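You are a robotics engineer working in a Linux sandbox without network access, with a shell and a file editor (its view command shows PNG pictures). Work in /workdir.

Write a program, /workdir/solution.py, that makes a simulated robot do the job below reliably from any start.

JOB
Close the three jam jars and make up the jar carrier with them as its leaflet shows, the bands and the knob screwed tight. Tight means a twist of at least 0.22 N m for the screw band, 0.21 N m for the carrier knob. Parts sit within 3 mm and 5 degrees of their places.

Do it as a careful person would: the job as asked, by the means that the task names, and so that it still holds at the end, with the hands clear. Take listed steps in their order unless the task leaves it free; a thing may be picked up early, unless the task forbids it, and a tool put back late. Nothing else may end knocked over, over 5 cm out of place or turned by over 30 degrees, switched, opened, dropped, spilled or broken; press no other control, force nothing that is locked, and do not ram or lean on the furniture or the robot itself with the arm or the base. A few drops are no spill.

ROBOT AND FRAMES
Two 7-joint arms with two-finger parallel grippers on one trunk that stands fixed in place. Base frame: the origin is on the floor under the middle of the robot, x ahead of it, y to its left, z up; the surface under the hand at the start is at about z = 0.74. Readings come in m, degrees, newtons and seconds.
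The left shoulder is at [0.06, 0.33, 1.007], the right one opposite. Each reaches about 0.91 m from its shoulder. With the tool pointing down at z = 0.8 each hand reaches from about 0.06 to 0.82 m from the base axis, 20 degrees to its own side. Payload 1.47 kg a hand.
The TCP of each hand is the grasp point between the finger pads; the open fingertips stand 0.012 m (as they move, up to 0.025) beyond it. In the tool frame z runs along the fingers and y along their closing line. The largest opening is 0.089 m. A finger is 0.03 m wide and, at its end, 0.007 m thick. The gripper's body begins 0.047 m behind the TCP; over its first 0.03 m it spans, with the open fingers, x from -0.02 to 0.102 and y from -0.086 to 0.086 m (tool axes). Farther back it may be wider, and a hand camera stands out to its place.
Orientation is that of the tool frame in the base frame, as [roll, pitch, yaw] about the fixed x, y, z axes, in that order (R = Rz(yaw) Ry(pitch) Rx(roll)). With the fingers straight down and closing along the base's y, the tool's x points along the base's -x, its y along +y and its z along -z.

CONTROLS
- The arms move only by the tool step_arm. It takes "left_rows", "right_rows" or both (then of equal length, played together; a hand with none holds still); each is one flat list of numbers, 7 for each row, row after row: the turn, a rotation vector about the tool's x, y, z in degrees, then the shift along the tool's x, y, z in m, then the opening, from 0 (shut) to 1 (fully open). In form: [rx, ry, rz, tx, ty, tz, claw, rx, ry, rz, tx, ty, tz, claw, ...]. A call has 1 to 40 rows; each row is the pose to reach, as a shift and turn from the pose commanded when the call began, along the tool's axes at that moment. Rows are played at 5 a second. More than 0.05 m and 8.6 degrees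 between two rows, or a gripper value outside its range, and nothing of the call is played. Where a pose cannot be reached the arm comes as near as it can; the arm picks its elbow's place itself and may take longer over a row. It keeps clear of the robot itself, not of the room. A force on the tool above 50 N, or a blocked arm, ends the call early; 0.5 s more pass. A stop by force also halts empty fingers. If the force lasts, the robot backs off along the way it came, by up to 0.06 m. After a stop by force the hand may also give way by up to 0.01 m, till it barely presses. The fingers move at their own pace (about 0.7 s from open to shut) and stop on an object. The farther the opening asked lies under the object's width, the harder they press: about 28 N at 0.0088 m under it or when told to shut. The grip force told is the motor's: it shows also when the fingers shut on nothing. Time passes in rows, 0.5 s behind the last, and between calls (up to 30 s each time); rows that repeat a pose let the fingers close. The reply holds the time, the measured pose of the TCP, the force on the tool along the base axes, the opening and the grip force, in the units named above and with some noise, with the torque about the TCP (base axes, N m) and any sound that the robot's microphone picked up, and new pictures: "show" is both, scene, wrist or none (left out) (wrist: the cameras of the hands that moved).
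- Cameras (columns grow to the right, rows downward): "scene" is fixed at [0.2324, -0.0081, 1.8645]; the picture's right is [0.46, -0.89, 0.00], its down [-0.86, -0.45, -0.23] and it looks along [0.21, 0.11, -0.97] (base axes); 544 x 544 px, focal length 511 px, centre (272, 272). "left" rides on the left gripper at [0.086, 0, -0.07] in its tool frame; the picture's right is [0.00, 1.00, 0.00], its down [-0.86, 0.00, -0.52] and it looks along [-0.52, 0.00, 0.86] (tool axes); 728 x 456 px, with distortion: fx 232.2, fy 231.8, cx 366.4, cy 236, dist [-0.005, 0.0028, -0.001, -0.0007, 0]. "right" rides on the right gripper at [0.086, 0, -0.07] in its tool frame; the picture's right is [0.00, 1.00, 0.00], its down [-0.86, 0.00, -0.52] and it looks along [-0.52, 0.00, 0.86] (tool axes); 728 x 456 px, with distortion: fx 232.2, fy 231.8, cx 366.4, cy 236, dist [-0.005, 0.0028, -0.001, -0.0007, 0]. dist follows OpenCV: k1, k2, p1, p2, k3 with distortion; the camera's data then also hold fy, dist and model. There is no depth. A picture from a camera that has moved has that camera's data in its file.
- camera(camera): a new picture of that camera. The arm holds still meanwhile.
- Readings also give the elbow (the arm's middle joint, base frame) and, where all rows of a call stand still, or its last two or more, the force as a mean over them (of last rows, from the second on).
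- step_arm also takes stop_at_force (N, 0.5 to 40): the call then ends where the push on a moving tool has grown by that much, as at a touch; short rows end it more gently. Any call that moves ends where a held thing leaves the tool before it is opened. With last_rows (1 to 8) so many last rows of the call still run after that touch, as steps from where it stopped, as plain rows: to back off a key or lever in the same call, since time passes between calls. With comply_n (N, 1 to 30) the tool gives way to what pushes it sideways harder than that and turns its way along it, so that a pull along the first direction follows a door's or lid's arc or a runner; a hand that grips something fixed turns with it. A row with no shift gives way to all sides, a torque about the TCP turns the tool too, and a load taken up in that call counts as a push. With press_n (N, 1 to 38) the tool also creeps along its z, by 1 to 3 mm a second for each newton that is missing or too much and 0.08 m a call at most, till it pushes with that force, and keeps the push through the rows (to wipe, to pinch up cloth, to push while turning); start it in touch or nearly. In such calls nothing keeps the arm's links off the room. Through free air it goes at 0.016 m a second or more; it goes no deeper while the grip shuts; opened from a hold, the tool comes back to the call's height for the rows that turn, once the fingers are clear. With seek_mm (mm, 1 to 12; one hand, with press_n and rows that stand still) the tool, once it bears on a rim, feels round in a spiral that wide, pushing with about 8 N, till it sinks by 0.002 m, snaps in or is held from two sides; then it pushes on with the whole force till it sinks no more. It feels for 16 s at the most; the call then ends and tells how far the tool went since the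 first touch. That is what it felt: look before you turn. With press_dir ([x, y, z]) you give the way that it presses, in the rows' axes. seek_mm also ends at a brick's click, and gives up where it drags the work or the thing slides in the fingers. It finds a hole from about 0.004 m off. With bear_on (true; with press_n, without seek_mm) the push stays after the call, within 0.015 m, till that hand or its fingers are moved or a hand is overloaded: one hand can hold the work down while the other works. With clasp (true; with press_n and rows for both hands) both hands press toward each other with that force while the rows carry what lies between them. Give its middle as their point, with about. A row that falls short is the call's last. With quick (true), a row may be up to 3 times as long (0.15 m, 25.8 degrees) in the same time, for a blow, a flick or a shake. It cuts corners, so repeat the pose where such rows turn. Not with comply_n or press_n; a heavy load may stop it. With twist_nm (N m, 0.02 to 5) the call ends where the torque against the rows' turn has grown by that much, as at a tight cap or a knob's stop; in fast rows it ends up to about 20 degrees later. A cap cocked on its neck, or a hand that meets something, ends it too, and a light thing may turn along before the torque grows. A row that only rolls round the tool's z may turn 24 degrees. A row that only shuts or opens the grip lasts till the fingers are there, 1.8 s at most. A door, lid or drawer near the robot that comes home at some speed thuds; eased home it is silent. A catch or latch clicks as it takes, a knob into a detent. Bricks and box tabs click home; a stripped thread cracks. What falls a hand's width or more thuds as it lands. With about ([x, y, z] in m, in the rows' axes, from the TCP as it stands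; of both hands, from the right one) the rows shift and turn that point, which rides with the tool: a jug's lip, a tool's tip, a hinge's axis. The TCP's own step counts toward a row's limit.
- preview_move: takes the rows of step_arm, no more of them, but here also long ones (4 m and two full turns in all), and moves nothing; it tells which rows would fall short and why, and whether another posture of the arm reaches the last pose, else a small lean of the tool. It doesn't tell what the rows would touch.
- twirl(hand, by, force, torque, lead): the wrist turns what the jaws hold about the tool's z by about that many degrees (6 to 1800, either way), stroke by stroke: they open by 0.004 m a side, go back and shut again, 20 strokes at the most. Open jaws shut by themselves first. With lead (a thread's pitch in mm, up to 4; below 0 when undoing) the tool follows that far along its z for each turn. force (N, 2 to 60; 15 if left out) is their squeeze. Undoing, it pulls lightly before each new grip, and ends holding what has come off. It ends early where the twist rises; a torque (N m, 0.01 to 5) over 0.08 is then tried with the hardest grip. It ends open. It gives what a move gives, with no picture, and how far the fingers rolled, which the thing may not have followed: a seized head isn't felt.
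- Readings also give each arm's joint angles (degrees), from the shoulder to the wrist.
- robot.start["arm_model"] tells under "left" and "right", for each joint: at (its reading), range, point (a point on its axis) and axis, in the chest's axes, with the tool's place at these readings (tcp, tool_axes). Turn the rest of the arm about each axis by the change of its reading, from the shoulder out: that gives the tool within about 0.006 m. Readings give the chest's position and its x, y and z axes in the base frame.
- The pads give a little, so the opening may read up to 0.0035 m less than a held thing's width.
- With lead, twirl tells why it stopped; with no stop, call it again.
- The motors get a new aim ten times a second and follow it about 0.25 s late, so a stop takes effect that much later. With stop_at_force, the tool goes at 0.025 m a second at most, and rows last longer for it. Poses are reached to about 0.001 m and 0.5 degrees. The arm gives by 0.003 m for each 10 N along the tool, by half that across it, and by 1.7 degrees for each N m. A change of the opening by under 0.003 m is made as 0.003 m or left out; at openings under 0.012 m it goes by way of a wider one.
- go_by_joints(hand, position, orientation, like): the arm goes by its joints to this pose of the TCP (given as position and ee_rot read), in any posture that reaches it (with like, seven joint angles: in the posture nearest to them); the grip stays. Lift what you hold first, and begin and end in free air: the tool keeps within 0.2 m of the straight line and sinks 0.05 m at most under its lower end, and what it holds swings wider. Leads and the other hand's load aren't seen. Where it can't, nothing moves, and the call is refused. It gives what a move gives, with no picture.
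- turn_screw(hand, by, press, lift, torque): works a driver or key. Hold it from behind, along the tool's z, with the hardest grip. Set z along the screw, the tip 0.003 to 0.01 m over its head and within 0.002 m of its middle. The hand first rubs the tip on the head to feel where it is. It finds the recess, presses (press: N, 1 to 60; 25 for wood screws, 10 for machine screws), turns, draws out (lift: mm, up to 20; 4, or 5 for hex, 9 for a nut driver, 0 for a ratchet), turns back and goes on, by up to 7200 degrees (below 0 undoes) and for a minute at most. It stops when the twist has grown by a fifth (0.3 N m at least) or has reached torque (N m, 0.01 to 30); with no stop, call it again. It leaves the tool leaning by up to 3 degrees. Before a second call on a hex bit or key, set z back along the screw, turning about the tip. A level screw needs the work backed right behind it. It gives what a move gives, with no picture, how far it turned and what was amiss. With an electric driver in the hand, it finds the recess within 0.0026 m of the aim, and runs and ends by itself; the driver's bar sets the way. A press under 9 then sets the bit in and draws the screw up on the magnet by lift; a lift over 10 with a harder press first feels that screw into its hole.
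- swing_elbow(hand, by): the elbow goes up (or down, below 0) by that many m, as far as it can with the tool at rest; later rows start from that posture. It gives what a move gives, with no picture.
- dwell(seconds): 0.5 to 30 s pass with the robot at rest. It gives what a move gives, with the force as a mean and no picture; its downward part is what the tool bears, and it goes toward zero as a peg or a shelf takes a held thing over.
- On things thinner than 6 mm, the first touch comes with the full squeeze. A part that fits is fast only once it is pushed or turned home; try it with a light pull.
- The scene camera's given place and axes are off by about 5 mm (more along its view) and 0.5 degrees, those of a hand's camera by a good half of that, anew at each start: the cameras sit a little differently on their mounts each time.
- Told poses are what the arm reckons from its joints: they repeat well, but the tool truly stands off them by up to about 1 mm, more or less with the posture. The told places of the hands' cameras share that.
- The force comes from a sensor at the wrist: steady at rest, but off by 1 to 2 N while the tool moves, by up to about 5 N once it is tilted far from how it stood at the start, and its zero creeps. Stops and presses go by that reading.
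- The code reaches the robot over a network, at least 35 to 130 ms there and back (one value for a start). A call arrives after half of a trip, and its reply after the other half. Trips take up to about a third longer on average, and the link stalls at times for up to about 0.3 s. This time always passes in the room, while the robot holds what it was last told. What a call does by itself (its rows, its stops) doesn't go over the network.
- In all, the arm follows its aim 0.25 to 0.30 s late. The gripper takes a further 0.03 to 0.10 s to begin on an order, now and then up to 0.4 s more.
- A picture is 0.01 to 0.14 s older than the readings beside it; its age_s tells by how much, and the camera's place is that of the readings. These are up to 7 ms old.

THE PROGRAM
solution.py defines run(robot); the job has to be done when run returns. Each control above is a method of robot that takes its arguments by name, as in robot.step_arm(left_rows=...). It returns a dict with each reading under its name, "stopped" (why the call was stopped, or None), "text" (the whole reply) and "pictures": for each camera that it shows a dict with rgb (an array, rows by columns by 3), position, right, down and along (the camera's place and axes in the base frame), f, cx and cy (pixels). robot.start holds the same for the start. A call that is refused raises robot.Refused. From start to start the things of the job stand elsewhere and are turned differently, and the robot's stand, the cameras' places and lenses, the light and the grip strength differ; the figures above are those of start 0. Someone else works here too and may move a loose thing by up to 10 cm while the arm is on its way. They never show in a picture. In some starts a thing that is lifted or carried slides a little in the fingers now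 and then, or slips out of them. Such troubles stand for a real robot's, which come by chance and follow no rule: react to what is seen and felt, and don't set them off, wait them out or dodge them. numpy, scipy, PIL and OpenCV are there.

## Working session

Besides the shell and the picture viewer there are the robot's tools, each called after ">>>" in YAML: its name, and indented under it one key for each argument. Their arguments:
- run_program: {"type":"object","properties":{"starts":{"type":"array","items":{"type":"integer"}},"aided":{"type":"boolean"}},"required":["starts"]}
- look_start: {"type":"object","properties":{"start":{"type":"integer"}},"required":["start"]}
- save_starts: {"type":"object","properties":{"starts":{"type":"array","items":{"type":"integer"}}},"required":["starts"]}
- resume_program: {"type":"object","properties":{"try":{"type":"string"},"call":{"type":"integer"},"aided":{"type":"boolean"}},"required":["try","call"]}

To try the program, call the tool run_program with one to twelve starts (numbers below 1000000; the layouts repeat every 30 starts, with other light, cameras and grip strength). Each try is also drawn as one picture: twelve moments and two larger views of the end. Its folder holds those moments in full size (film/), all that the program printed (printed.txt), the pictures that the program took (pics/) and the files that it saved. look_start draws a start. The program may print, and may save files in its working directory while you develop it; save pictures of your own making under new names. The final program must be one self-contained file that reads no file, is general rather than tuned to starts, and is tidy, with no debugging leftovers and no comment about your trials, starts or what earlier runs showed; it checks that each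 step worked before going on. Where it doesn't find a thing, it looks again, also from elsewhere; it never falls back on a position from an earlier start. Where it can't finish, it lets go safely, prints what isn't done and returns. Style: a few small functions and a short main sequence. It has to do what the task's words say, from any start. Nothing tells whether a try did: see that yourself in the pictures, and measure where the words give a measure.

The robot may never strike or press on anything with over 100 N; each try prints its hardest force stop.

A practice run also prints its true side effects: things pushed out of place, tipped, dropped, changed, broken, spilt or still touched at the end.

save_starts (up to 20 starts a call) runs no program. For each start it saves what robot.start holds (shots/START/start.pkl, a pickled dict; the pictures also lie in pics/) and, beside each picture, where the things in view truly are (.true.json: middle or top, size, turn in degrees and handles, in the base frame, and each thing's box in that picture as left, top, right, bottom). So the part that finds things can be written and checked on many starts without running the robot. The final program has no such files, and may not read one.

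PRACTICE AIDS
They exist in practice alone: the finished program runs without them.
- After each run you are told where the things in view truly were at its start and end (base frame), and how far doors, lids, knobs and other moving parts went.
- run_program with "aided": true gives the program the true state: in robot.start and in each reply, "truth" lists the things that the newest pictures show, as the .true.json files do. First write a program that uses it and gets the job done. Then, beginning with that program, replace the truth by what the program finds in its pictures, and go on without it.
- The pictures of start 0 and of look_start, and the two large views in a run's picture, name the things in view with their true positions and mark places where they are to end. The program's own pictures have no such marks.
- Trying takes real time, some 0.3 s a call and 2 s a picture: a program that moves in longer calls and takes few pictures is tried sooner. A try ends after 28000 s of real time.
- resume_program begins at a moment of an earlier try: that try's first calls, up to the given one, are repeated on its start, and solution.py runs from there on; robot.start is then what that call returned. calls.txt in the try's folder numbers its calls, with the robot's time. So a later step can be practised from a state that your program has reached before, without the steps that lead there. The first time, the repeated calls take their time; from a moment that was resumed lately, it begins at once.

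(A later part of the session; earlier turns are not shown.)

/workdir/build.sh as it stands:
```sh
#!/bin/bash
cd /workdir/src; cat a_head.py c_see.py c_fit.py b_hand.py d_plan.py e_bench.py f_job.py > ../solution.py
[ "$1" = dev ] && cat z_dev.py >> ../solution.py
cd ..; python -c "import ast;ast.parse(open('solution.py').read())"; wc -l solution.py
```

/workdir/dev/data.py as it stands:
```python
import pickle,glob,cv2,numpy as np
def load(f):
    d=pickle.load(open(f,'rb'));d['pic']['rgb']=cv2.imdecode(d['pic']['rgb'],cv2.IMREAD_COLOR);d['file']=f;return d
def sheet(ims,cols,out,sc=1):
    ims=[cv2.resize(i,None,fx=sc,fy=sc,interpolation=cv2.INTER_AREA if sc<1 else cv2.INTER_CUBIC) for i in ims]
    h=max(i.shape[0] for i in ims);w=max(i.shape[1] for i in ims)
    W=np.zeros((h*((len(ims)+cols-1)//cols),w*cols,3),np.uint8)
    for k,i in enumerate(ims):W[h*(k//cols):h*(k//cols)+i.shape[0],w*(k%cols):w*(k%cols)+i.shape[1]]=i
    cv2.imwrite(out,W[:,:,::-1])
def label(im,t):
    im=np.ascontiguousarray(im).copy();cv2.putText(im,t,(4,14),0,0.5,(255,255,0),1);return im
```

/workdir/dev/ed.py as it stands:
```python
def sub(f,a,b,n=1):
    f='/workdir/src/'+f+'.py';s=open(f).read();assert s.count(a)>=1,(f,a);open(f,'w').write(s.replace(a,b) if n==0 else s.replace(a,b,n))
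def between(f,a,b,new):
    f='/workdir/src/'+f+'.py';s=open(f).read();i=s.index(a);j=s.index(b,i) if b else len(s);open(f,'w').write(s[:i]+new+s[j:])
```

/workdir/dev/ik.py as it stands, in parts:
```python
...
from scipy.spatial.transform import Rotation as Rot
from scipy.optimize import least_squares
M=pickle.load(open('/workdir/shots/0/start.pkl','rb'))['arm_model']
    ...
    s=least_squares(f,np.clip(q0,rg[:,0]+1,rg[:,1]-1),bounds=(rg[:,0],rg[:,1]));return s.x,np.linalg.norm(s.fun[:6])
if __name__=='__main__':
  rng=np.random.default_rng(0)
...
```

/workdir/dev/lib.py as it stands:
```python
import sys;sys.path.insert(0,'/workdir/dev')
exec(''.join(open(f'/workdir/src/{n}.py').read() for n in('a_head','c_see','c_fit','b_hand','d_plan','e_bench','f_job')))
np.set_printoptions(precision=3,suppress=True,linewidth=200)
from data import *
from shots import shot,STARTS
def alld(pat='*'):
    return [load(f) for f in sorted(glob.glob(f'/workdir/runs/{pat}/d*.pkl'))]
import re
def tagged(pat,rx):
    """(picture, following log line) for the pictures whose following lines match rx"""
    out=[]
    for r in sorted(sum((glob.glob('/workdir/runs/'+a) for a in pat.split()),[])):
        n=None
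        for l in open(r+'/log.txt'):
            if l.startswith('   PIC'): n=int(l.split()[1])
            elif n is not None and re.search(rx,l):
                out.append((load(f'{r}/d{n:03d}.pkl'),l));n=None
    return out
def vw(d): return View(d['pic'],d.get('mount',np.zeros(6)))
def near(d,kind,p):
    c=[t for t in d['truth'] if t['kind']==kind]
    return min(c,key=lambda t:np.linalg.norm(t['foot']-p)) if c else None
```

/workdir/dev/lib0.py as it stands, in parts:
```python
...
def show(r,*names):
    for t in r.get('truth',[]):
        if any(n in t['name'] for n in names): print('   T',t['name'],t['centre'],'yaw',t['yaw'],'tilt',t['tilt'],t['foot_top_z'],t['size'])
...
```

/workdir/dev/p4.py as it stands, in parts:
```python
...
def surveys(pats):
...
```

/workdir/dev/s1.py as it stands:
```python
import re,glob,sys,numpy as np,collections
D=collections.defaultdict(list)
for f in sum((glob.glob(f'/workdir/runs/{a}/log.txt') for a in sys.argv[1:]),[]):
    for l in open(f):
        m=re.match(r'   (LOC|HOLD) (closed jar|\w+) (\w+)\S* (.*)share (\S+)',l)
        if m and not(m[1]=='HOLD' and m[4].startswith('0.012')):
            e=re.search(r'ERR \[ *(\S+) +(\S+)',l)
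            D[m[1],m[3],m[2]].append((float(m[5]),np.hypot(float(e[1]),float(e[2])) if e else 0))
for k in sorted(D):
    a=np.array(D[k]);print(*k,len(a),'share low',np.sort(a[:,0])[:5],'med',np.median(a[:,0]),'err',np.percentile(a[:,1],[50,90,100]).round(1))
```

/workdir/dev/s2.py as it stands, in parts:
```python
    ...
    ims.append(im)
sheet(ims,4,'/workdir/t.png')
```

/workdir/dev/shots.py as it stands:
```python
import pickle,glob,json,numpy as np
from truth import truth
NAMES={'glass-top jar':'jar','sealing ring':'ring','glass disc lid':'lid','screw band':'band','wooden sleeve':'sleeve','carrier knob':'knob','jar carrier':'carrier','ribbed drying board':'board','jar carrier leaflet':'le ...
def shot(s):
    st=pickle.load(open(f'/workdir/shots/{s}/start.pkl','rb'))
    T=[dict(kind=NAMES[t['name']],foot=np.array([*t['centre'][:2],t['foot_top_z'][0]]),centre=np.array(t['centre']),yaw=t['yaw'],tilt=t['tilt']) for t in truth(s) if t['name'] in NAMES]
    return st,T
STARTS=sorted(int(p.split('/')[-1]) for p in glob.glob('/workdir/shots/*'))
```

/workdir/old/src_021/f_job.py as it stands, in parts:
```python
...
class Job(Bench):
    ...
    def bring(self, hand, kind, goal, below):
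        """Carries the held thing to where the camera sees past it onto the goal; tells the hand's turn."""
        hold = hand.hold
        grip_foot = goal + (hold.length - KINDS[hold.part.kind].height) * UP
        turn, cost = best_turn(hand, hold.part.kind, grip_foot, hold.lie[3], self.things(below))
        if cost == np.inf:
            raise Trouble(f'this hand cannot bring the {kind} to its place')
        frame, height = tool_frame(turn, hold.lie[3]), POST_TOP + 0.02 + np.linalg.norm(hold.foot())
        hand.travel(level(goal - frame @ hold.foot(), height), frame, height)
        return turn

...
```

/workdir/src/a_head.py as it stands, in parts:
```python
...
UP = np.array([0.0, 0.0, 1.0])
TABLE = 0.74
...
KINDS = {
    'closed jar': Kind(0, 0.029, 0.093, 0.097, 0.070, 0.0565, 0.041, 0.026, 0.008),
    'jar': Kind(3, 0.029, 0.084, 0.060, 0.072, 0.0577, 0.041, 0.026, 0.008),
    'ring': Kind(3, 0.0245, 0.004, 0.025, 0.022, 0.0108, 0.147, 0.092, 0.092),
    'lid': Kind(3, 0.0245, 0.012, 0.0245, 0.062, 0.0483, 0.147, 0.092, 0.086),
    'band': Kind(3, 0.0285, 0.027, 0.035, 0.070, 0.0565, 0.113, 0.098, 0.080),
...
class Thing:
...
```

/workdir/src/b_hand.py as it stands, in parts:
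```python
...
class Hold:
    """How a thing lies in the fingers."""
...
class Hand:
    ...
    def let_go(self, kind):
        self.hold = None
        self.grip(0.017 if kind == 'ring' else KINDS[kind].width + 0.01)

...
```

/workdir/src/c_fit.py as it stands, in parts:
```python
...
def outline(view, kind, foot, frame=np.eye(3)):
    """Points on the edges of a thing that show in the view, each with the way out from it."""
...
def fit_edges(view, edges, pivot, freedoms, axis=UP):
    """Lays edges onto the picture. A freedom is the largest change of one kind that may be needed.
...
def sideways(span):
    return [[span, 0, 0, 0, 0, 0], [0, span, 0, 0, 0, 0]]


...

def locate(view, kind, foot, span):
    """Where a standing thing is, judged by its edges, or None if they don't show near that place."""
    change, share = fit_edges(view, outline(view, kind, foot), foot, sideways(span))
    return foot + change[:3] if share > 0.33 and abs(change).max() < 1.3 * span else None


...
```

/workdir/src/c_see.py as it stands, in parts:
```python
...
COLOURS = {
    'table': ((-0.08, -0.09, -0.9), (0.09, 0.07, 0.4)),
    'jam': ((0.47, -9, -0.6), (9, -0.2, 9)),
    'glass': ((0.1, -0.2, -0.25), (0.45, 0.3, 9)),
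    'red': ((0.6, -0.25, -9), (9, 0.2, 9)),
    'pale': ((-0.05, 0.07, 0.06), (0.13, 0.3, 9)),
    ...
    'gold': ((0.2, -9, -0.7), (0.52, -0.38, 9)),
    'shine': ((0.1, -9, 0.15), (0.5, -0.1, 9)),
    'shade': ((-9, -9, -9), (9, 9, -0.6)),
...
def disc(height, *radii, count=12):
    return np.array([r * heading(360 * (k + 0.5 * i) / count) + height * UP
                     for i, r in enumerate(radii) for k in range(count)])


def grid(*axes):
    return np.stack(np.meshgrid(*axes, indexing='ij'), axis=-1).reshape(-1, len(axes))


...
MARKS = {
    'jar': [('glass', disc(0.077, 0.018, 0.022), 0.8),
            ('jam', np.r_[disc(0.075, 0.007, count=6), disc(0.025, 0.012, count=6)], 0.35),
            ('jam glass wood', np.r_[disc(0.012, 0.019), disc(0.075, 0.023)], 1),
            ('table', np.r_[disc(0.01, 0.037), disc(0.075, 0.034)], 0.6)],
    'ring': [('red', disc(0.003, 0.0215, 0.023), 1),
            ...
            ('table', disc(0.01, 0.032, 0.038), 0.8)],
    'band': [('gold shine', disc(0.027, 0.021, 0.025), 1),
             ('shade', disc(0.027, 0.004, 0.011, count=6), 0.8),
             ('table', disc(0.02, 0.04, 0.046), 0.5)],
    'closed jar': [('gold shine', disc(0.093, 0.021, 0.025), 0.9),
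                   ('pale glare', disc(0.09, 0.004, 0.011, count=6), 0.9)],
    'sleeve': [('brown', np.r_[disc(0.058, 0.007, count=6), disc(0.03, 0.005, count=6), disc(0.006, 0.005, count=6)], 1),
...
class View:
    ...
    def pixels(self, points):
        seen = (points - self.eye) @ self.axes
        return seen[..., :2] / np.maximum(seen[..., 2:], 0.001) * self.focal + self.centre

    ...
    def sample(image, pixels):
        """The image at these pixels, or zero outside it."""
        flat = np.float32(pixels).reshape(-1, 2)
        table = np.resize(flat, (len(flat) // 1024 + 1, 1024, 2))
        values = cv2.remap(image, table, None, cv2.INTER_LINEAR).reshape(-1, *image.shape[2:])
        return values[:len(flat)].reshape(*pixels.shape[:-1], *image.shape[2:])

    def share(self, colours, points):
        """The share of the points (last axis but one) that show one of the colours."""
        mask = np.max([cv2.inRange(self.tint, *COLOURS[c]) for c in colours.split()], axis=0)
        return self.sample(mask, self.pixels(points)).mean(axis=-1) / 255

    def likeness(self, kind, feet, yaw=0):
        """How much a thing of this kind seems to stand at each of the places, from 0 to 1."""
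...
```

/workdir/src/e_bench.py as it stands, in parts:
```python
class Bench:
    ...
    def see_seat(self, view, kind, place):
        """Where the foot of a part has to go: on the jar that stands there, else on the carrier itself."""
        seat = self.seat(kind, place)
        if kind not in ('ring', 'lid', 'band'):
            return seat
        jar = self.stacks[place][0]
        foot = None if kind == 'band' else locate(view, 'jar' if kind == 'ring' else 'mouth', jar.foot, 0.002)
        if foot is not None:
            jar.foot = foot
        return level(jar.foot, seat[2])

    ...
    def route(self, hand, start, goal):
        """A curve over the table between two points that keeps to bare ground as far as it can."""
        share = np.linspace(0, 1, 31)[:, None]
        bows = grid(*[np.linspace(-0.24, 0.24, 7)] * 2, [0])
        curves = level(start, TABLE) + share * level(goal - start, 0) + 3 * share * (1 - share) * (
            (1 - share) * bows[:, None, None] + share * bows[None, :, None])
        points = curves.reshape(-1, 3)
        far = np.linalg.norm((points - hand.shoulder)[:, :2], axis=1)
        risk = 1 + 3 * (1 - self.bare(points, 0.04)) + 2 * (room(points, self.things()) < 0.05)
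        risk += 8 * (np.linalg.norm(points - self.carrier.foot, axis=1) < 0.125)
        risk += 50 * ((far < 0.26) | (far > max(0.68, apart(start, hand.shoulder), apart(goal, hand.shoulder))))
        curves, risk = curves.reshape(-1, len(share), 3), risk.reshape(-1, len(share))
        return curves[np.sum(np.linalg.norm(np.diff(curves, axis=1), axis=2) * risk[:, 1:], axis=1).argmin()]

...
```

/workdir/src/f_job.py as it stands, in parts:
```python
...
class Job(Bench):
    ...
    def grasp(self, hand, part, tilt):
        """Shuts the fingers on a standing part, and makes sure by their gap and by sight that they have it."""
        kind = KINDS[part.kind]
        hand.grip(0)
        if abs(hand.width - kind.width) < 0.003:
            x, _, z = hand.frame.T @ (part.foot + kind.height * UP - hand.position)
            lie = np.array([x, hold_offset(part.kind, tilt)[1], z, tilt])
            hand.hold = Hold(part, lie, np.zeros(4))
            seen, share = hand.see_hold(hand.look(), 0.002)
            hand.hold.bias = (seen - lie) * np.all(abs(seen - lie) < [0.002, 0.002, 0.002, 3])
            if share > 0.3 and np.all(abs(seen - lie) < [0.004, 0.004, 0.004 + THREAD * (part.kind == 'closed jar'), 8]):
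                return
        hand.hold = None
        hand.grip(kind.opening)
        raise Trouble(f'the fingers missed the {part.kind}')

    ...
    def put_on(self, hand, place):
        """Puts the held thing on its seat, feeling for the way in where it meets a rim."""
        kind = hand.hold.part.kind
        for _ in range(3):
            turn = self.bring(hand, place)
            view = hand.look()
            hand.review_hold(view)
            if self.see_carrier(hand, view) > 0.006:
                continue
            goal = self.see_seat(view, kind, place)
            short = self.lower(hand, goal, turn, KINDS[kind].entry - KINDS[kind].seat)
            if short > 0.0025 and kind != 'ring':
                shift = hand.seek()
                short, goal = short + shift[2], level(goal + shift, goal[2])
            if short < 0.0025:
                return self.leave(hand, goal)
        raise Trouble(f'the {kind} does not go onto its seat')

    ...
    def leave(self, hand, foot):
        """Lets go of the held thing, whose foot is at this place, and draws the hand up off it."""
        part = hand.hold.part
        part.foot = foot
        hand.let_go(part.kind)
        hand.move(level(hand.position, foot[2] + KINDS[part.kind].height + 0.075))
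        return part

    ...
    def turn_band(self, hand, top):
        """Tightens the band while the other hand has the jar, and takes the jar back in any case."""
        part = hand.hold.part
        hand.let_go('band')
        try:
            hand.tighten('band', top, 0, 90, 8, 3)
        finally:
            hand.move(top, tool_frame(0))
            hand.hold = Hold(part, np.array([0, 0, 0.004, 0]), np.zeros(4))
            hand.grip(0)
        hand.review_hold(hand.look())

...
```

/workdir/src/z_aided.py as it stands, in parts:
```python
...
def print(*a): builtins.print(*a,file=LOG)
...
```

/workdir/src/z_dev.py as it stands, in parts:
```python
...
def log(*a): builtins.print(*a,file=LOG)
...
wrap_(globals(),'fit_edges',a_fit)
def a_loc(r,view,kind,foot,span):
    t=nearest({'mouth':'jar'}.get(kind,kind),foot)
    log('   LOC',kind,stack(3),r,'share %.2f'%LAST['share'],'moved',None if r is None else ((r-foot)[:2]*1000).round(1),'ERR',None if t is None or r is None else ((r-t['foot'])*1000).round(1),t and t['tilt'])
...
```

```bash
cd /workdir && grep -n "PIC\|PRINT\|PLAN" runs/029_start70/log.txt | tail -42 | head -14; grep -h MOUNT runs/029_start7[0-4]/log.txt; cat > dev/v7.py <<'EOF'
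from lib import *
ims=[]
for a in sys.argv[2:]:
    r,n=a.split(':');r=glob.glob('/workdir/runs/'+r.replace('_','_start'))[0]
    for k in n.split(','):
        d=load(f'{r}/d{int(k):03d}.pkl');ims.append(label(d['pic']['rgb'],f"{r[14:]} {k} {d['tag']}"))
sheet(ims,min(len(ims),3 if len(ims)>4 else 2),'/workdir/t.png',float(sys.argv[1]))
EOF
grep -n "PIC" runs/029_start66/log.txt | tail -8;  grep -n "PIC" runs/029_start72/log.txt | tail -8; cat dev/c1.py | head -40
```

```text
291:   PIC 62 put_on<fit
303:   PIC 63 check_seated<fit
305:   PLAN lid [ 0.5935 -0.0204  0.826 ] ('right', array([ 0.656, -0.158,  0.74 ]), 0, np.int64(20))
310:   PIC 64 take<fit
313:   PIC 65 take<fit
317:   PIC 66 grasp<take
320:   PIC 67 bring<put_on
324:   PIC 68 put_on<fit
336:   PIC 69 check_seated<fit
338:   PLAN band [ 0.5943 -0.0205  0.82  ] ('left', array([0.448, 0.322, 0.74 ]), 0, np.int64(0))
343:   PIC 70 take<fit
344:   PRINT Looking again: the band is no longer where it stood
347:   PIC 71 survey<insist
349:   PIC 72 survey<insist
   MOUNT [-0.44  1.77  3.45  0.06  0.37 -0.16]
   MOUNT [ 3.39 -0.78  4.6  -0.01 -0.11  0.07]
   MOUNT [ 2.62 -1.6  -0.54 -0.13 -0.4  -0.26]
   MOUNT [-0.77 -0.49  2.52  0.22  0.21  0.03]
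   MOUNT [ 1.98 -1.1  -3.64  0.24  0.29  0.02]
   MOUNT [ 0.56 -2.51  4.01  0.03  0.02 -0.  ]
   MOUNT [-0.39  1.45 -3.5  -0.25 -0.08  0.34]
   MOUNT [ 2.9  -3.7   1.16 -0.02  0.09  0.24]
   MOUNT [ 1.34  0.33  0.93  0.01  0.2  -0.06]
   MOUNT [ 0.98 -0.01 -5.26 -0.13 -0.03 -0.01]
481:   PIC 136 survey<insist
484:   PIC 137 survey<insist
486:   PIC 138 survey<insist
488:   PIC 139 survey<insist
491:   PIC 140 survey<insist
493:   PIC 141 survey<insist
495:   PIC 142 survey<insist
497:   PIC 143 survey<insist
483:   PIC 124 survey<insist
486:   PIC 125 survey<insist
488:   PIC 126 survey<insist
490:   PIC 127 survey<insist
493:   PIC 128 survey<insist
495:   PIC 129 survey<insist
497:   PIC 130 survey<insist
499:   PIC 131 survey<insist
import sys;sys.path.insert(0,'dev')
from v3 import *
from shots import *
def feats(rgb):
    L=np.log(rgb.astype(np.float32)+4)
    F=np.dstack([L[...,0]-L[...,1],L[...,2]-L[...,1],L[...,1]])
    g=(F[...,0]<-0.12)&(F[...,1]<-0.04)&(F[...,2]>3.8)
    t=np.median(F[g],axis=0)
    return F-t,t,g.mean()
def ring(r,h,n=16):
    a=np.arange(n)*2*np.pi/n;return np.c_[r*np.cos(a),r*np.sin(a),np.full(n,h)]
P={'jam':('jar',ring(.006,.078)),'jarbody':('jar',ring(.01,.03)),'ledge':('jar',ring(.021,.076)),'ring':('ring',ring(.022,.003)),'lid':('lid',ring(.012,.012)),'lidsur':('lid',ring(.04,0)),'band':('band',ring(.023,.027)),'hole':('band',ring(.006,.027)),'sleevetop':('sleeve',ring(.008,.06)),'sleevebody':('sleeve',ring(.003,.03)),'knob':('knob',ring(.005,.026)),'plate':('carrier',ring(.08,.008)),'board':('board',ring(.012,.012)+np.array([0,.04,0])),'leaflet':('leaflet',ring(.05,.12))}
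V=[(d['pic'],d['truth'],'hand') for d in alld() if d['tag'] in('survey','calib') and d['cam']!='scene']
for s in STARTS:
    st,T=shot(s)
    V+=[(st['pictures'][c],T,'scene' if c=='scene' else 'hand') for c in('left','right')]
V+=[(d['pic'],d['truth'],'scene') for d in alld() if d['cam']=='scene']
S={};tt=[]
for p,T,c in V:
    p={k:np.array(v) if isinstance(v,list) else v for k,v in p.items()}
    F,t,gm=feats(p['rgb']);tt.append([*t,gm])
    for n,(k,pts) in P.items():
        for th in T:
            if th['kind']!=k: continue
            uv=project(p,th['foot']+pts)
            if ((th['foot']-p['position'])@p['along']>0) and (uv>2).all() and (uv[:,0]<F.shape[1]-2).all() and (uv[:,1]<(255 if c=='hand' else 540)).all():
                S.setdefault((n,c),[]).append(np.median(F[uv[:,1].round().astype(int),uv[:,0].round().astype(int)],axis=0))
np.set_printoptions(precision=2,suppress=True,linewidth=200)
print(np.percentile(tt,[0,5,50,95,100],axis=0).T)
for k in sorted(S):
    q=np.percentile(S[k],[3,15,50,85,97],axis=0).T
    print('%-18s'%(k[0]+' '+k[1]),len(S[k]),'a',q[0],'b',q[1],'l',q[2])
```

```bash
cd /workdir && python dev/v7.py 0.9 029_70:70 029_66:135,138 029_72:120,123,126; cat > dev/q.py <<'EOF'
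from lib import *
d=load('/workdir/runs/029_start70/d070.pkl');v=vw(d);t=near(d,'band',np.array([0.448,0.32,0.74]))
for c,p,a in MARKS['band']: print(c,v.share(c,t['foot']+p),np.median(v.sample(v.tint,v.pixels(t['foot']+p)),axis=0))
print(fit_edges(v,outline(v,'band',t['foot']),t['foot'],sideways(0.01)))
EOF
python dev/q.py
```

```text
gold shine 0.3361111111111111 [0.126 0.051 0.525]
shade 1.0 [ 0.45  -0.519 -1.628]
table 1.0 [ 0.023  0.01  -0.018]
(array([-0.,  0.,  0.,  0.,  0.,  0.]), np.float64(1.0))
```

View /workdir/t.png

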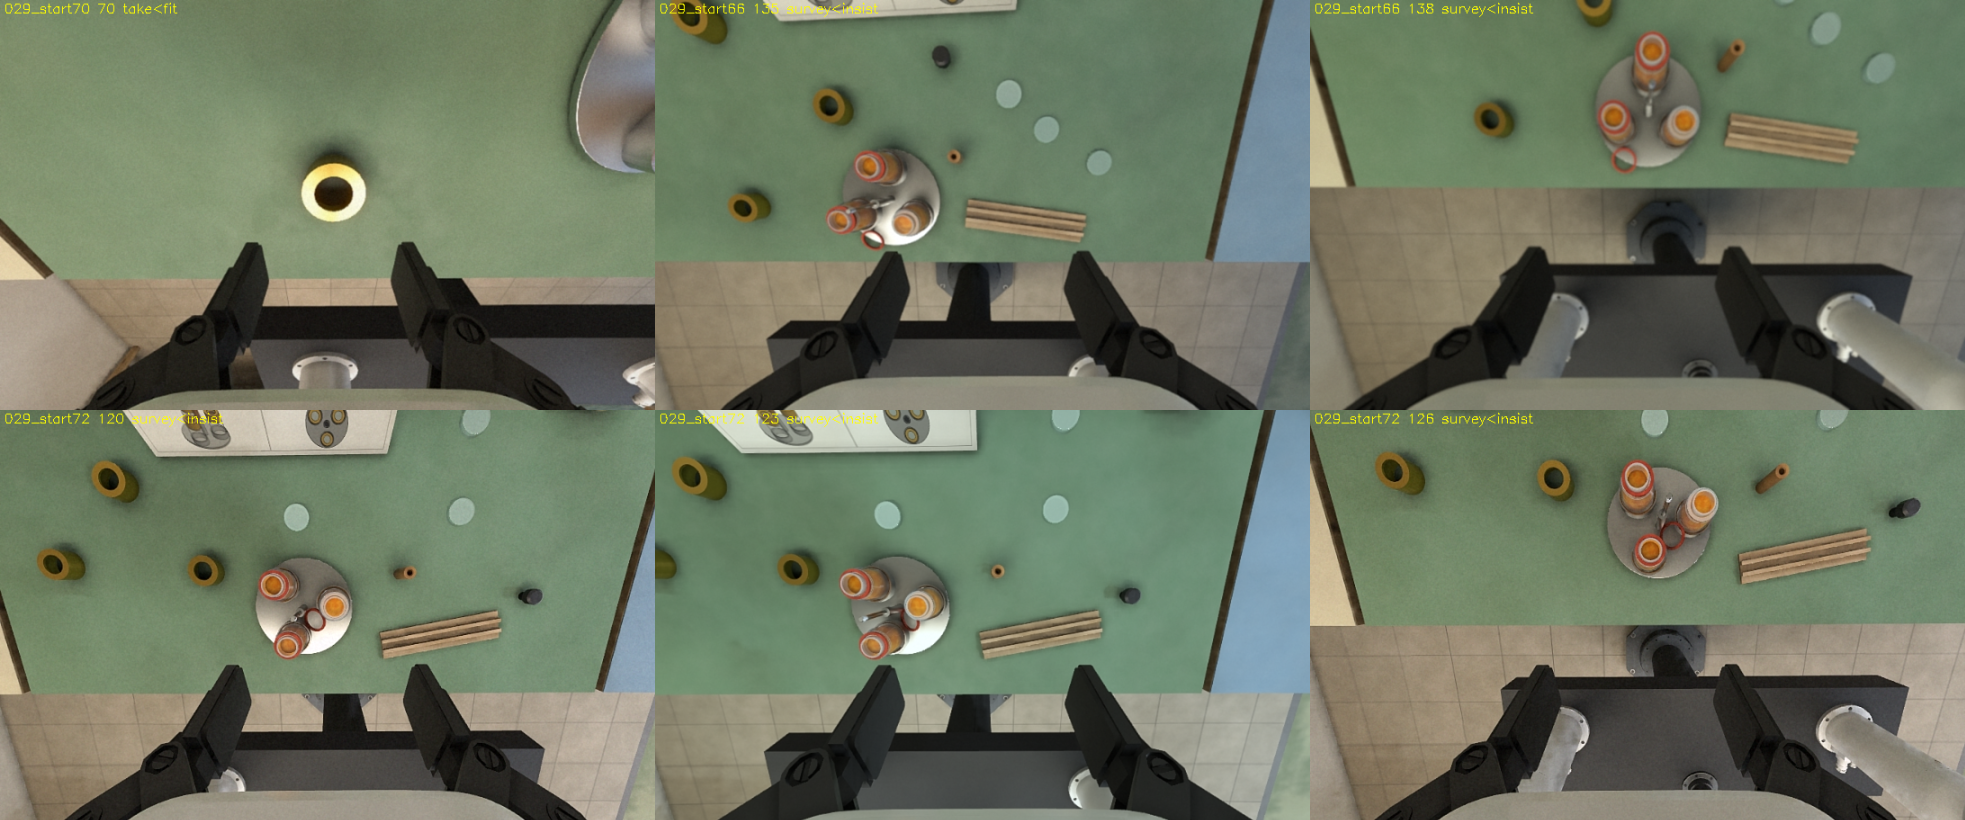

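```bash
cd /workdir && cat > dev/m2.py <<'EOF'
from lib import *
import collections
def mounts(r): return [np.array(l.split('[')[1].split(']')[0].split(),float)/[1000,1000,1000,1,1,1] for l in open(r+'/log.txt') if l.startswith('   MOUNT')]
if __name__=='__main__':
  for r in sorted(sum((glob.glob('/workdir/runs/'+a) for a in sys.argv[1:]),[])):
    B=collections.defaultdict(list);side='l'
    for l in open(r+'/log.txt'):
        if l[0].isdigit(): side=l.split()[1]
        m=re.match(r'   HOLD (\w+) grasp<take 0.002 \[([^\]]*)\].*array\(\[([^\]]*)\]\), (\d+)',l)
        if m and int(m[4])<2: B[side,m[1]].append(np.array(m[2].split(),float)-[*np.array(m[3].split(','),float),0])
    print(r[14:],' '.join(f"{s}:{k[:4]}{np.median(v,axis=0)[[0,2,3]].round(1).tolist()}".replace(' ','') for (s,k),v in sorted(B.items())))
EOF
cd dev; python m2.py '028*' '029*'
```

```text
028_start31 l:band[-0.2,0.2,0.3] l:jar[0.0,-0.3,0.3] l:lid[0.4,0.2,-0.6] l:ring[1.1,-0.8,-0.1] r:knob[0.1,0.6,0.1] r:lid[0.6,0.4,-0.7] r:ring[0.5,0.0,0.1] r:slee[0.0,0.5,-0.2]
028_start47 l:band[-0.2,0.5,0.5] l:jar[0.2,-0.3,0.5] l:knob[-0.6,-0.7,0.2] l:lid[-0.4,-0.1,-0.2] l:ring[-0.1,-0.6,0.1] r:lid[0.9,0.1,-1.0] r:slee[-0.2,0.3,0.0]
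028_start48 l:band[-0.1,1.6,0.6] l:jar[1.0,-1.0,3.3] l:slee[-0.7,1.9,-0.1] r:band[0.2,0.4,-0.1] r:jar[0.6,0.1,0.2] r:knob[-0.2,0.9,-0.3] r:lid[0.5,0.2,-0.8] r:ring[0.0,0.2,0.2]
028_start49 l:band[1.2,0.2,-0.4] l:jar[0.7,-0.3,0.0] r:knob[-0.7,1.1,0.8] r:lid[-0.2,1.1,-0.4] r:ring[-0.7,0.8,0.2] r:slee[-0.7,1.6,0.2]
028_start60 l:band[0.5,-0.1,-0.3] l:jar[0.4,-0.6,0.5] l:lid[-0.2,-0.4,-0.6] l:ring[0.2,-0.7,0.2] r:knob[0.2,-0.6,-0.9] r:lid[0.3,-0.2,-0.5] r:ring[-0.1,-0.2,0.4] r:slee[-0.4,0.1,-0.1]
028_start61 l:band[-0.4,0.1,0.0] l:jar[-0.1,-0.4,0.7] l:lid[-0.3,-0.4,-0.7] l:ring[0.4,-0.8,0.2] r:knob[0.1,-0.3,-0.3] r:lid[0.5,0.0,-0.7] r:ring[0.7,-0.8,-0.3] r:slee[-0.5,0.0,-0.3]
028_start62 l:band[0.0,0.7,0.0] l:jar[-0.3,0.0,0.3] l:knob[-0.5,0.2,0.6] l:slee[-1.9,0.6,-0.5] r:lid[-0.2,0.1,-0.7] r:ring[-0.2,-0.6,-0.2]
028_start63 l:band[-0.6,0.2,0.3] l:jar[-0.6,-0.2,0.4] l:knob[-0.1,-0.3,0.5] l:lid[-0.1,-0.6,-0.6] l:ring[0.8,-1.2,0.4] r:knob[0.2,0.2,0.0] r:lid[-0.2,0.4,-0.4] r:ring[0.4,-0.2,0.2] r:slee[0.1,0.4,-0.1]
029_start64 l:band[0.2,-0.4,0.2] l:jar[0.9,-0.8,0.6] r:band[-0.6,-0.2,0.4] r:jar[0.2,-1.2,0.5] r:knob[0.4,-1.3,-0.6] r:lid[0.6,-0.6,-0.1] r:ring[0.8,-1.2,-0.0] r:slee[0.2,-0.9,-0.1]
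029_start65 l:band[0.2,0.2,-0.1] l:jar[0.1,-0.4,0.0] l:ring[-0.4,0.7,0.6] r:knob[-0.2,-0.3,-0.1] r:lid[-0.4,-0.1,-0.4] r:ring[0.6,-0.9,-0.6] r:slee[-0.6,-0.3,-0.4]
029_start66 l:jar[-0.1,-0.5,-0.1] l:ring[-0.2,0.2,0.0] r:ring[0.4,-0.6,0.3]
029_start67 l:band[0.0,0.9,-0.1] l:jar[0.1,0.2,0.1] l:slee[-0.1,1.1,-0.5] r:band[0.0,0.4,-0.6] r:jar[-0.6,-0.2,0.2] r:knob[-0.2,0.9,0.3] r:lid[0.0,-0.1,-1.0] r:ring[0.2,-0.1,-0.2]
029_start68 l:band[0.1,0.4,0.2] l:jar[0.4,0.0,0.0] l:knob[0.4,0.1,0.6] r:lid[-0.1,-1.7,-0.5] r:ring[0.0,-2.2,-0.4] r:slee[-0.8,-0.8,-0.3]
029_start69 l:band[0.3,0.1,0.1] l:jar[0.3,-0.4,0.2] l:knob[0.3,0.0,0.1] l:lid[0.4,-0.5,-0.3] l:ring[1.0,-0.8,-0.5] l:slee[0.2,0.4,-0.5] r:lid[-0.5,-1.2,-0.6] r:ring[0.0,-2.0,-0.7]
029_start70 l:jar[-0.2,-0.3,0.2] r:lid[-0.3,0.1,-0.7] r:ring[0.4,-0.2,0.1]
029_start71 l:band[-0.2,0.1,0.0] l:jar[-0.3,-0.4,0.0] l:lid[-0.6,-0.5,-0.6] l:ring[-0.5,-0.4,0.4] r:knob[0.3,0.7,0.5] r:lid[-0.2,1.6,-0.5] r:ring[0.1,0.6,1.1] r:slee[-0.2,1.6,0.0]
029_start72 l:jar[0.2,-0.4,0.2] l:ring[-0.1,-2.6,-1.1] r:ring[0.5,-0.9,0.0]
029_start73 l:band[0.1,0.9,-0.3] l:jar[0.5,0.3,0.1] l:knob[-1.2,0.7,0.5] l:ring[0.4,0.3,0.1] r:lid[-0.1,-2.8,-0.8] r:ring[0.1,-2.4,-0.2] r:slee[-1.5,-1.0,-0.4]
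029_start74 l:jar[-0.5,0.3,0.3] l:ring[-0.1,0.6,0.5] r:ring[1.2,-0.2,0.2]
029_start75 l:band[0.3,-0.1,-0.1] l:jar[0.6,-0.4,0.2] l:slee[0.4,-0.2,-0.2] r:knob[-0.1,0.7,1.0] r:lid[-0.3,-0.2,-0.7] r:ring[-0.1,0.2,0.1]
```

```bash
cd /workdir && grep -n "LOC mouth\|PIC.*put_on" runs/029_start73/log.txt | grep -B1 "LOC mouth" | cut -c1-150 | head -20; python dev/s1.py '028*' '029*' | grep "see_seat\|see_carrier\|spot"; grep -h "SHORT" runs/02[89]*/log.txt | awk '{k=$2; v=$NF; a[k]=a[k]" "v} END{for(k in a) print k,a[k]}' | cut -c1-400
```

```text
289:   PIC 61 put_on<fit
294:   LOC mouth see_seat<put_on<fit [0.6184 0.1537 0.748 ] share 0.70 moved [-0.3 -1.4] ERR [-0.6 -2.3  0. ] 0
--
348:   PIC 76 put_on<fit
353:   LOC mouth see_seat<put_on<fit [0.5575 0.0622 0.748 ] share 0.36 moved [-0.4 -1.9] ERR [-3.5 -3.8  0. ] 0
--
365:   PIC 78 put_on<fit
370:   LOC mouth see_seat<put_on<fit None share 0.30 moved None ERR None 0
--
382:   PIC 80 put_on<fit
387:   LOC mouth see_seat<put_on<fit None share 0.45 moved None ERR None 0
--
442:   PIC 93 put_on<fit
447:   LOC mouth see_seat<put_on<fit None share 0.39 moved None ERR None 0
--
478:   PIC 99 put_on<fit
483:   LOC mouth see_seat<put_on<fit [0.6672 0.06   0.748 ] share 0.82 moved [-0.9 -0.9] ERR [-1.8 -1.   0. ] 0
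LOC see_carrier carrier 307 share low [0.25 0.29 0.3  0.33 0.36] med 0.63 err [0.7 1.2 1.8]
LOC see_seat jar 63 share low [0.19 0.22 0.64 0.66 0.66] med 0.77 err [0.6 1.1 1.6]
LOC see_seat mouth 54 share low [0.3  0.33 0.36 0.39 0.45] med 0.79 err [0.7 1.4 5.2]
LOC spot band 49 share low [0.52 0.63 0.64 0.84 0.89] med 1.0 err [0.6 1.1 1.6]
LOC spot carrier 28 share low [0.52 0.73 0.73 0.75 0.78] med 0.83 err [0.8 1.3 1.9]
LOC spot closed jar 50 share low [0.41 0.51 0.56 0.57 0.61] med 0.72 err [1.1 2.  3.5]
LOC spot jar 62 share low [0.83 0.85 0.85 0.86 0.86] med 0.95 err [0.6 1.1 1.7]
LOC spot knob 17 share low [0.66 0.7  0.72 0.72 0.77] med 0.78 err [0.6 0.9 1. ]
LOC spot lid 57 share low [0.4  0.43 0.43 0.44 0.45] med 0.65 err [0.8 1.8 2.1]
LOC spot ring 71 share low [0.47 0.51 0.78 0.85 0.85] med 0.93 err [0.6 1.3 2.2]
LOC spot sleeve 16 share low [0.89 0.91 0.96 0.96 0.96] med 0.97 err [0.8 1.2 1.4]
jar  -0.0 0.9 0.1 -0.1 0.1 -0.0 -0.0 16.1 -0.0 0.5 -0.3 -0.2 0.2 0.9 -0.2 -0.1 0.6 0.4 0.8 0.1 -0.2 -0.3 -0.0 -0.2 -0.2 -0.1 -0.2 0.1 -0.1 -0.1 0.1 0.1 -0.0 -0.3 0.2 0.0 0.1 0.0 -0.1 -0.0 0.2 0.1 -0.2 0.0 -0.1 1.0 0.0 1.3 0.2 0.0 0.4 0.2 -0.1 -0.1 -0.7 0.5 -0.1 0.0 0.0
lid  -0.3 -0.1 -0.1 -0.6 0.1 0.1 0.1 0.1 -0.1 -0.7 0.2 -0.2 -0.1 0.1 0.0 -0.2 0.3 0.1 -0.2 -0.2 -0.1 0.4 0.0 -0.1 0.2 -0.0 0.2 0.0 -0.4 -0.6 0.1 -0.1 0.3 -0.1 2.9 -0.1 -0.1 0.0 3.0 -0.2 -0.2 -0.0 0.0 -0.1 -0.5 2.5 8.4 8.7 8.3 8.3 2.0 -0.2 0.1 0.1
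ring  -1.9 -0.1 -0.4 0.1 -0.3 -0.3 0.1 -0.1 -0.2 -0.6 -0.4 -0.4 -0.2 -0.6 -0.0 0.0 0.2 0.1 -0.2 0.0 -0.2 -0.1 -0.1 -0.1 -0.3 -0.3 -0.0 0.0 -0.0 -0.4 -0.1 -0.3 0.1 -0.1 0.0 2.1 -0.8 0.2 -0.1 -0.3 0.1 -0.1 -0.1 -0.1 0.0 -0.0 -0.5 -0.2 2.9 4.2 4.2 3.7 0.4 -0.0 3.5 3.4 2.3 2.1 -4.9 -4.8 -0.4 0.2 -0.0
knob  0.4 0.6 0.4 0.1 0.4 0.4 0.3 0.2 0.3 0.5 0.4 -0.3 2.3 0.3 0.3 0.4
band  -0.1 -0.2 0.0 -0.5 -0.0 -0.4 0.3 4.7 -0.1 -0.6 -0.1 -0.2 0.2 0.2 0.0 -0.1 -0.0 -0.2 0.3 0.3 -0.0 -0.3 -0.1 0.0 -0.2 -0.4 0.1 -0.2 0.0 -0.1 -0.1 -0.3 -0.2 0.7 0.0 -0.2 0.0 4.4 0.0 -0.3 -0.1 0.5 0.0 0.0 0.3 0.0 -0.2 -0.3
sleeve  0.2 69.0 -0.2 0.1 -0.2 69.9 -0.3 74.2 54.2 -0.1 -0.2 69.7 -0.4 -0.2 1.3 -1.9
closed  -0.1 -0.0 -0.4 -0.2 0.4 -0.1 15.8 -0.8 16.6 -0.1 -0.0 13.5 1.1 0.4 0.2 -0.0 0.1 0.3 0.1 -0.6 0.0 -0.7 -0.3 -0.1 0.8 0.4 0.9 -1.4 -1.2 -1.3 -1.2 -1.3 -1.7 -1.3 0.2 -0.2 14.5 16.5 -0.2 -0.0 -0.9 -0.2 -0.1 -0.6 -0.3 -0.9 -0.5 0.0
```

```bash
cd /workdir && cat > src/c_stray.py <<'EOF'
# The body of each part, whichever way it lies: colours, and points just inside it where they show.
BODIES = {
    'jar': [('jam', np.r_[disc(0.008, 0.023), disc(0.048, 0.023)]), ('glass', disc(0.08, 0.016))],
    'closed jar': [('jam', np.r_[disc(0.008, 0.023), disc(0.048, 0.023)]), ('brass', disc(0.089, 0.026))],
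    'ring': [('red', disc(0.002, 0.0222, 0.0222))],
    'lid': [('pale', np.r_[disc(0.002, 0.022), disc(0.01, 0.022, 0.008)])],
    'band': [('brass', np.r_[disc(0.002, 0.027), disc(0.025, 0.027)])],
    'sleeve': [('brown', np.r_[disc(0.002, 0.009), disc(0.03, 0.009), disc(0.058, 0.009)])],
    'knob': [('black', np.r_[disc(0.002, 0.006), disc(0.018, 0.014), disc(0.027, 0.013)])],
}


def unexplained(view, kind, things):
    """The pixels of a part's colour that none of the known parts of that colour accounts for."""
    colours = BODIES[kind][0][0]
    mask = view.mask(colours)
    for thing in things:
        if thing.kind in (kind, 'closed jar'):
            size = KINDS[thing.kind]
            hull = view.pixels(thing.foot + np.r_[disc(0, size.radius + 0.006), disc(size.height, size.radius + 0.006)])
            if abs(hull).max() < 1500:
                cv2.fillConvexPoly(mask, cv2.convexHull(np.int32(hull)), 0)
    return mask


def stray_places(views, kind, things, places):
    """Those of the places where the views show a patch of a part's colour and size, the surest first."""
    radius = KINDS[kind].radius
    inside, around = disc(0, 0.5 * radius, 0.9 * radius, count=8), disc(0, 0.06, count=8)
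    votes = np.zeros(len(places))
    for view in views:
        mask = cv2.blur(unexplained(view, kind, things), (3, 3)) / 255
        within, without = (view.sample(mask, view.pixels(places[:, None] + p)).mean(axis=1) for p in (inside, around))
        votes += np.sqrt(np.maximum(within - 2 * without, 0))
    for _ in range(3):
        best = places[votes.argmax()]
        if votes.max() > 1:
            yield best
        votes[np.linalg.norm((places - best)[:, :2], axis=1) < 0.06] = 0


def fit_stray(views, kind, things, near):
    """The middle and the axis of a part that lies anyhow near this place, and how badly they fit the views."""
    marks = [(points - KINDS[kind].height / 2 * UP, view, view.mask(colours) if k else unexplained(view, kind, things))
             for (k, (colours, points)), view in product(enumerate(BODIES[kind]), views)]
    nearness = [3 / (3 + cv2.distanceTransform(255 - mask, cv2.DIST_L2, 5)) for _, _, mask in marks]

    def misfit(poses):
        frames = Rotation.from_euler('yz', poses[3:].T, degrees=True).as_matrix()
        return 1 - np.concatenate([view.sample(image, view.pixels(poses[:3].T[:, None] + points @ frames.swapaxes(1, 2)))
                                   for image, (points, view, _) in zip(nearness, marks)], axis=1).mean(axis=1)

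    bounds = [*((v - 0.04, v + 0.04) for v in near[:2]), (TABLE, TABLE + 0.13), (-180, 180), (-180, 180)]
    fit = differential_evolution(misfit, bounds, popsize=60, maxiter=200, tol=0.001, polish=False,
                                 vectorized=True, updating='deferred')
    return fit.x[:3], Rotation.from_euler('yz', fit.x[3:], degrees=True).apply(UP), fit.fun


EOF
sed -i 's/c_fit.py b_hand.py/c_fit.py c_stray.py b_hand.py/' build.sh; sed -i "s/'c_fit','b_hand'/'c_fit','c_stray','b_hand'/" dev/lib.py
PYTHONPATH=dev python - <<'EOF'
from ed import *
sub('a_head',"import least_squares","import differential_evolution, least_squares")
sub('c_see',"""    def share(self, colours, points):
        \"\"\"The share of the points (last axis but one) that show one of the colours.\"\"\"
        mask = np.max([cv2.inRange(self.tint, *COLOURS[c]) for c in colours.split()], axis=0)
        return self.sample(mask, self.pixels(points))""","""    def mask(self, colours):
        return np.max([cv2.inRange(self.tint, *COLOURS[c]) for c in colours.split()], axis=0)

    def share(self, colours, points):
        \"\"\"The share of the points (last axis but one) that show one of the colours.\"\"\"
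        return self.sample(self.mask(colours), self.pixels(points))""")
sub('c_see',"    'shine':","    'brass': ((0.15, -9, -9), (0.5, -0.45, 9)),\n    'shine':")
sub('c_see',"'band': [('gold shine', ","'band': [('gold shine glare', ")
between('c_fit',"def locate","",'''def locate(view, kind, foot, span, least=0.33):
    """Where a standing thing is, judged by its edges, or None if too few of them show near that place."""
    change, share = fit_edges(view, outline(view, kind, foot), foot, sideways(span))
    return foot + change[:3] if share > least and abs(change).max() < 1.3 * span else None


def seated(view, kind, foot):
    """Where a part is that should be on its seat at this place, or None if it is not."""
    colours, points, _ = MARKS[kind][0]
    fits = [fit_edges(view, outline(view, kind, foot), foot, sideways(span)) for span in (0.002, 0.005)]
    change, share = max(fits, key=lambda fit: fit[1] - 30 * np.linalg.norm(fit[0]))
    shift = change[:3] * (share > 0.42)
    coloured = view.share(colours, foot + shift + points)
    there = coloured > 0.8 if kind == 'lid' else coloured > 0.4 and share > 0.42
    return foot + shift if there and np.linalg.norm(shift) < 0.007 else None


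def spot(view, kind, foot, span):
    """Like locate, for a thing that stands free and is first picked out by its colours."""
    feet = foot + grid(*[np.linspace(-span, span, 41)] * 2, [0])
    scores = view.likeness(kind, feet)
    if scores.max() < 0.4:
        return locate(view, kind, foot, 0.012, 0.6)
    near = (scores > 0.9 * scores.max()) & (np.linalg.norm(feet - feet[scores.argmax()], axis=1) < 0.015)
    return locate(view, kind, feet[near].mean(axis=0), 0.01)


''')
sub('z_dev',"def a_loc(r,view,kind,foot,span):","def a_loc(r,view,kind,foot,span,least=0):")
sub('e_bench',"jar.foot, 0.002)","jar.foot, 0.002, 0.55)")
sub('f_job',"np.all(abs(seen - lie) < [0.002, 0.002, 0.002, 3])","np.all(abs(seen - lie) < [0.0025, 0.002, 0.0035, 4])")
sub('f_job',"""            if short > 0.0025 and kind != 'ring':
""","""            slack = 0.006 if kind == 'ring' else 0.0033
            if short > slack and kind != 'ring':
""")
sub('f_job',"if short < 0.0025:","if short < slack:")
sub('f_job',"""        part = hand.hold.part
        hand.let_go('band')""","""        hold = hand.hold
        hand.let_go('band')""")
sub('f_job',"Hold(part, np.array([0, 0, 0.004, 0]), np.zeros(4))","Hold(hold.part, np.array([0, 0, 0.001, 0]), hold.bias)")
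sub('e_bench',"axis=1) < 0.125)","axis=1) < 0.15)")
EOF
python -c "import scipy;print(scipy.__version__)"; grep -h "review_hold<turn_band 0.002" runs/029*/log.txt | cut -c40-160 | head -12
```

```text
1.16.1
d 0.002 [ 0.4 -0.1 -2.3  0.6] share 0.72 TRUE (array([-0.5, -0.3, -1.7]), 0)
d 0.002 [ 0.5 -0.1 -2.2 -0.1] share 0.72 TRUE (array([-0.3,  0.3, -1.3]), 1)
d 0.002 [-0.7  0.6 -2.6  0.4] share 0.71 TRUE (array([-0.6,  0.4, -2.1]), 0)
d 0.002 [-0.2 -0.8 -1.4  0.3] share 0.67 TRUE (array([-0.3,  0. , -1.3]), 0)
d 0.002 [-0.9 -0.8 -0.9  0.2] share 0.67 TRUE (array([-0.5, -0.1, -1.3]), 0)
d 0.002 [-0.8 -0.6 -1.   0.9] share 0.73 TRUE (array([-0.6, -0.1, -0.8]), 0)
d 0.002 [-0.6  0.1 -1.   1.5] share 0.77 TRUE (array([-0.4,  0.9, -1. ]), 0)
d 0.002 [-0.5 -0.1 -0.8  1.8] share 0.83 TRUE (array([-0.4,  0.1, -0.9]), 0)
d 0.002 [-0.5  0.4 -1.1  1.6] share 0.77 TRUE (array([ 0.3,  1.2, -1.5]), 0)
d 0.002 [ 1.5 -0.3 -0.5  1.4] share 0.76 TRUE (array([ 1.2, -0.1, -0.7]), 0)
d 0.002 [ 1.5 -0.3 -1.4 -0.3] share 0.79 TRUE (array([ 0.7,  0.6, -1.6]), 0)
d 0.002 [-0.5 -0.3 -1.5 -0.4] share 0.73 TRUE (array([-0.3, -0.3, -1.2]), 2)
```

```bash
cd /workdir && PYTHONPATH=dev python - <<'EOF'
from ed import *
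sub('f_job',"np.array([0, 0, 0.001, 0])","np.array([0, 0, 0.0025, 0])")
sub('c_see',"""'closed jar': [('gold shine', disc(0.093, 0.021, 0.025), 0.9),
                   ('pale glare', disc(0.09, 0.004, 0.011, count=6), 0.9)],""","""'closed jar': [('gold shine glare', disc(0.093, 0.021, 0.025), 0.9),
                   ('pale glare', disc(0.09, 0.004, 0.011, count=6), 0.9),
                   ('jam brass', np.r_[disc(0.02, 0.02), disc(0.07, 0.026)], 0.6)],""")
EOF
cat > dev/st1.py <<'EOF'
from p4 import *
import time
Z={'jar':(0.74,0.748),'ring':(0.74,0.754,0.822),'lid':(0.74,0.826),'band':(0.74,0.82,0.814,0.817),'sleeve':(0.74,0.815),'knob':(0.74,0.882,0.875)}
done=set();ims=[]
for r,D,T in surveys(sys.argv[1:]):
    odd=[t for t in T if t['kind'] in Z and (min(t['tilt'],180-t['tilt'] if t['kind']=='ring' else 999)>4 or min(abs(t['foot'][2]-z) for z in Z[t['kind']])>0.003)]
    for o in odd:
        key=r,o['kind'],tuple(o['centre'].round(2))
        if key in done or o['centre'][2]<0.7: continue
        done.add(key)
        DD=[load(f) for f in D];V=[vw(d) for d in DD];k=o['kind']
        things=[Thing(t['kind'],t['foot']) for t in T if t['kind'] in Z and t is not o]
        places=grid(np.arange(0.26,0.85,0.01),np.arange(-0.55,0.65,0.01),TABLE+np.array([0.01,0.035,0.065,0.095]))
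        t0=time.time();out=[]
        for p in stray_places(V,k,things,places):
            c,a,f=fit_stray([v for v in V[:-1]],k,things,p)
            out.append(f"[{np.linalg.norm(p-o['centre'])*1000:.0f}mm -> {((c-o['centre'])*1000).round()} tilt {np.degrees(np.arccos(a[2])):.0f} f {f:.2f}]")
        print(r,k,o['centre'],o['tilt'],*out,'%.1fs'%(time.time()-t0))
        j=np.argmin([np.linalg.norm(v.eye-o['centre']) for v in V]);u=V[j].pixels(o['centre']).astype(int)
        im=np.pad(DD[j]['pic']['rgb'],((60,60),(60,60),(0,0)))[max(u[1],0):u[1]+120,max(u[0],0):u[0]+120]
        if im.size: ims.append(label(cv2.resize(im,(240,240)),r[:3]+r[-2:]+k))
sheet(ims,8,'/workdir/t.png')
EOF
cd dev; timeout 570 python st1.py '029*' '028*' '027*' '026*' '021*' '020*'
```

```text
020_start31 jar [0.567 0.576 0.769] 90 [21mm -> [ 0.  7. -6.] tilt 73 f 0.49] [67mm -> [ -3. -16.  15.] tilt 74 f 0.57] [836mm -> [ 218. -822.  -12.] tilt 30 f 0.73] 1.4s
020_start39 ring [0.657 0.107 0.747] 13 [5mm -> [0. 0. 3.] tilt 14 f 0.00] [82mm -> [ -8. -17.  14.] tilt 77 f 0.32] 1.4s
021_start47 jar [0.514 0.178 0.769] 90 [14mm -> [0. 3. 2.] tilt 97 f 0.31] [427mm -> [ 295. -268.   -4.] tilt 105 f 0.63] [76mm -> [ -3.  32. -29.] tilt 81 f 0.41] 1.2s
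021_start49 lid [ 0.583 -0.263  0.746] 180 [11mm -> [-1. -2. 10.] tilt 52 f 0.30] [104mm -> [ 1. 13. 14.] tilt 74 f 0.38] [348mm -> [-156.  320.    9.] tilt 72 f 0.57] 1.0s
021_start60 ring [ 0.692 -0.04   0.764] 90 [11mm -> [ 2. -1.  1.] tilt 90 f 0.04] 0.9s
026_start47 jar [0.669 0.149 0.789] 115 [19mm -> [-19.  -6. -15.] tilt 114 f 0.36] [313mm -> [ 137. -239.  -27.] tilt 103 f 0.63] [84mm -> [ -9.  31. -21.] tilt 138 f 0.42] 1.2s
027_start61 ring [0.596 0.138 0.829] 13 [12mm -> [-0. -0.  3.] tilt 11 f 0.17] 0.5s
027_start61 ring [0.499 0.088 0.828] 0 0.3s
028_start48 ring [0.477 0.188 0.816] 0 0.3s
028_start48 lid [0.477 0.188 0.824] 0 [12mm -> [-5. -1.  4.] tilt 41 f 0.51] [98mm -> [-3. 22. -4.] tilt 144 f 0.60] 0.7s
028_start48 band [0.477 0.188 0.819] 0 [16mm -> [ 1.  1. -1.] tilt 6 f 0.37] [60mm -> [ 2. -8. -6.] tilt 34 f 0.43] [109mm -> [-15.  42. -38.] tilt 144 f 0.54] 1.2s
028_start49 lid [ 0.498 -0.26   0.75 ] 9 [2mm -> [-2.  2. -4.] tilt 142 f 0.29] [327mm -> [-53. 328.  42.] tilt 117 f 0.54] [105mm -> [-0. 20.  4.] tilt 61 f 0.42] 1.2s
028_start60 ring [0.614 0.019 0.744] 6 [15mm -> [0. 1. 3.] tilt 9 f 0.21] 0.6s
029_start66 ring [0.414 0.179 0.749] 18 [4mm -> [-0.  0.  1.] tilt 19 f 0.26] 0.5s
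029_start66 ring [0.42  0.222 0.748] 165 [3mm -> [-4. -1. -8.] tilt 39 f 0.32] 0.6s
029_start72 ring [0.457 0.118 0.824] 52 [20mm -> [-0. -1.  1.] tilt 51 f 0.24] [100mm -> [  2.  28. -52.] tilt 102 f 0.50] 0.8s
029_start72 ring [0.485 0.088 0.763] 148 [15mm -> [-1. -0.  2.] tilt 147 f 0.27] 0.5s
029_start74 ring [0.511 0.204 0.75 ] 0 [25mm -> [-1.  5. 11.] tilt 37 f 0.37] [102mm -> [-2. 16.  8.] tilt 124 f 0.49] 0.8s
029_start74 ring [0.45  0.257 0.747] 167 [4mm -> [ 0. -0.  3.] tilt 167 f 0.24] [85mm -> [ 2. -7.  8.] tilt 12 f 0.37] 0.7s
```

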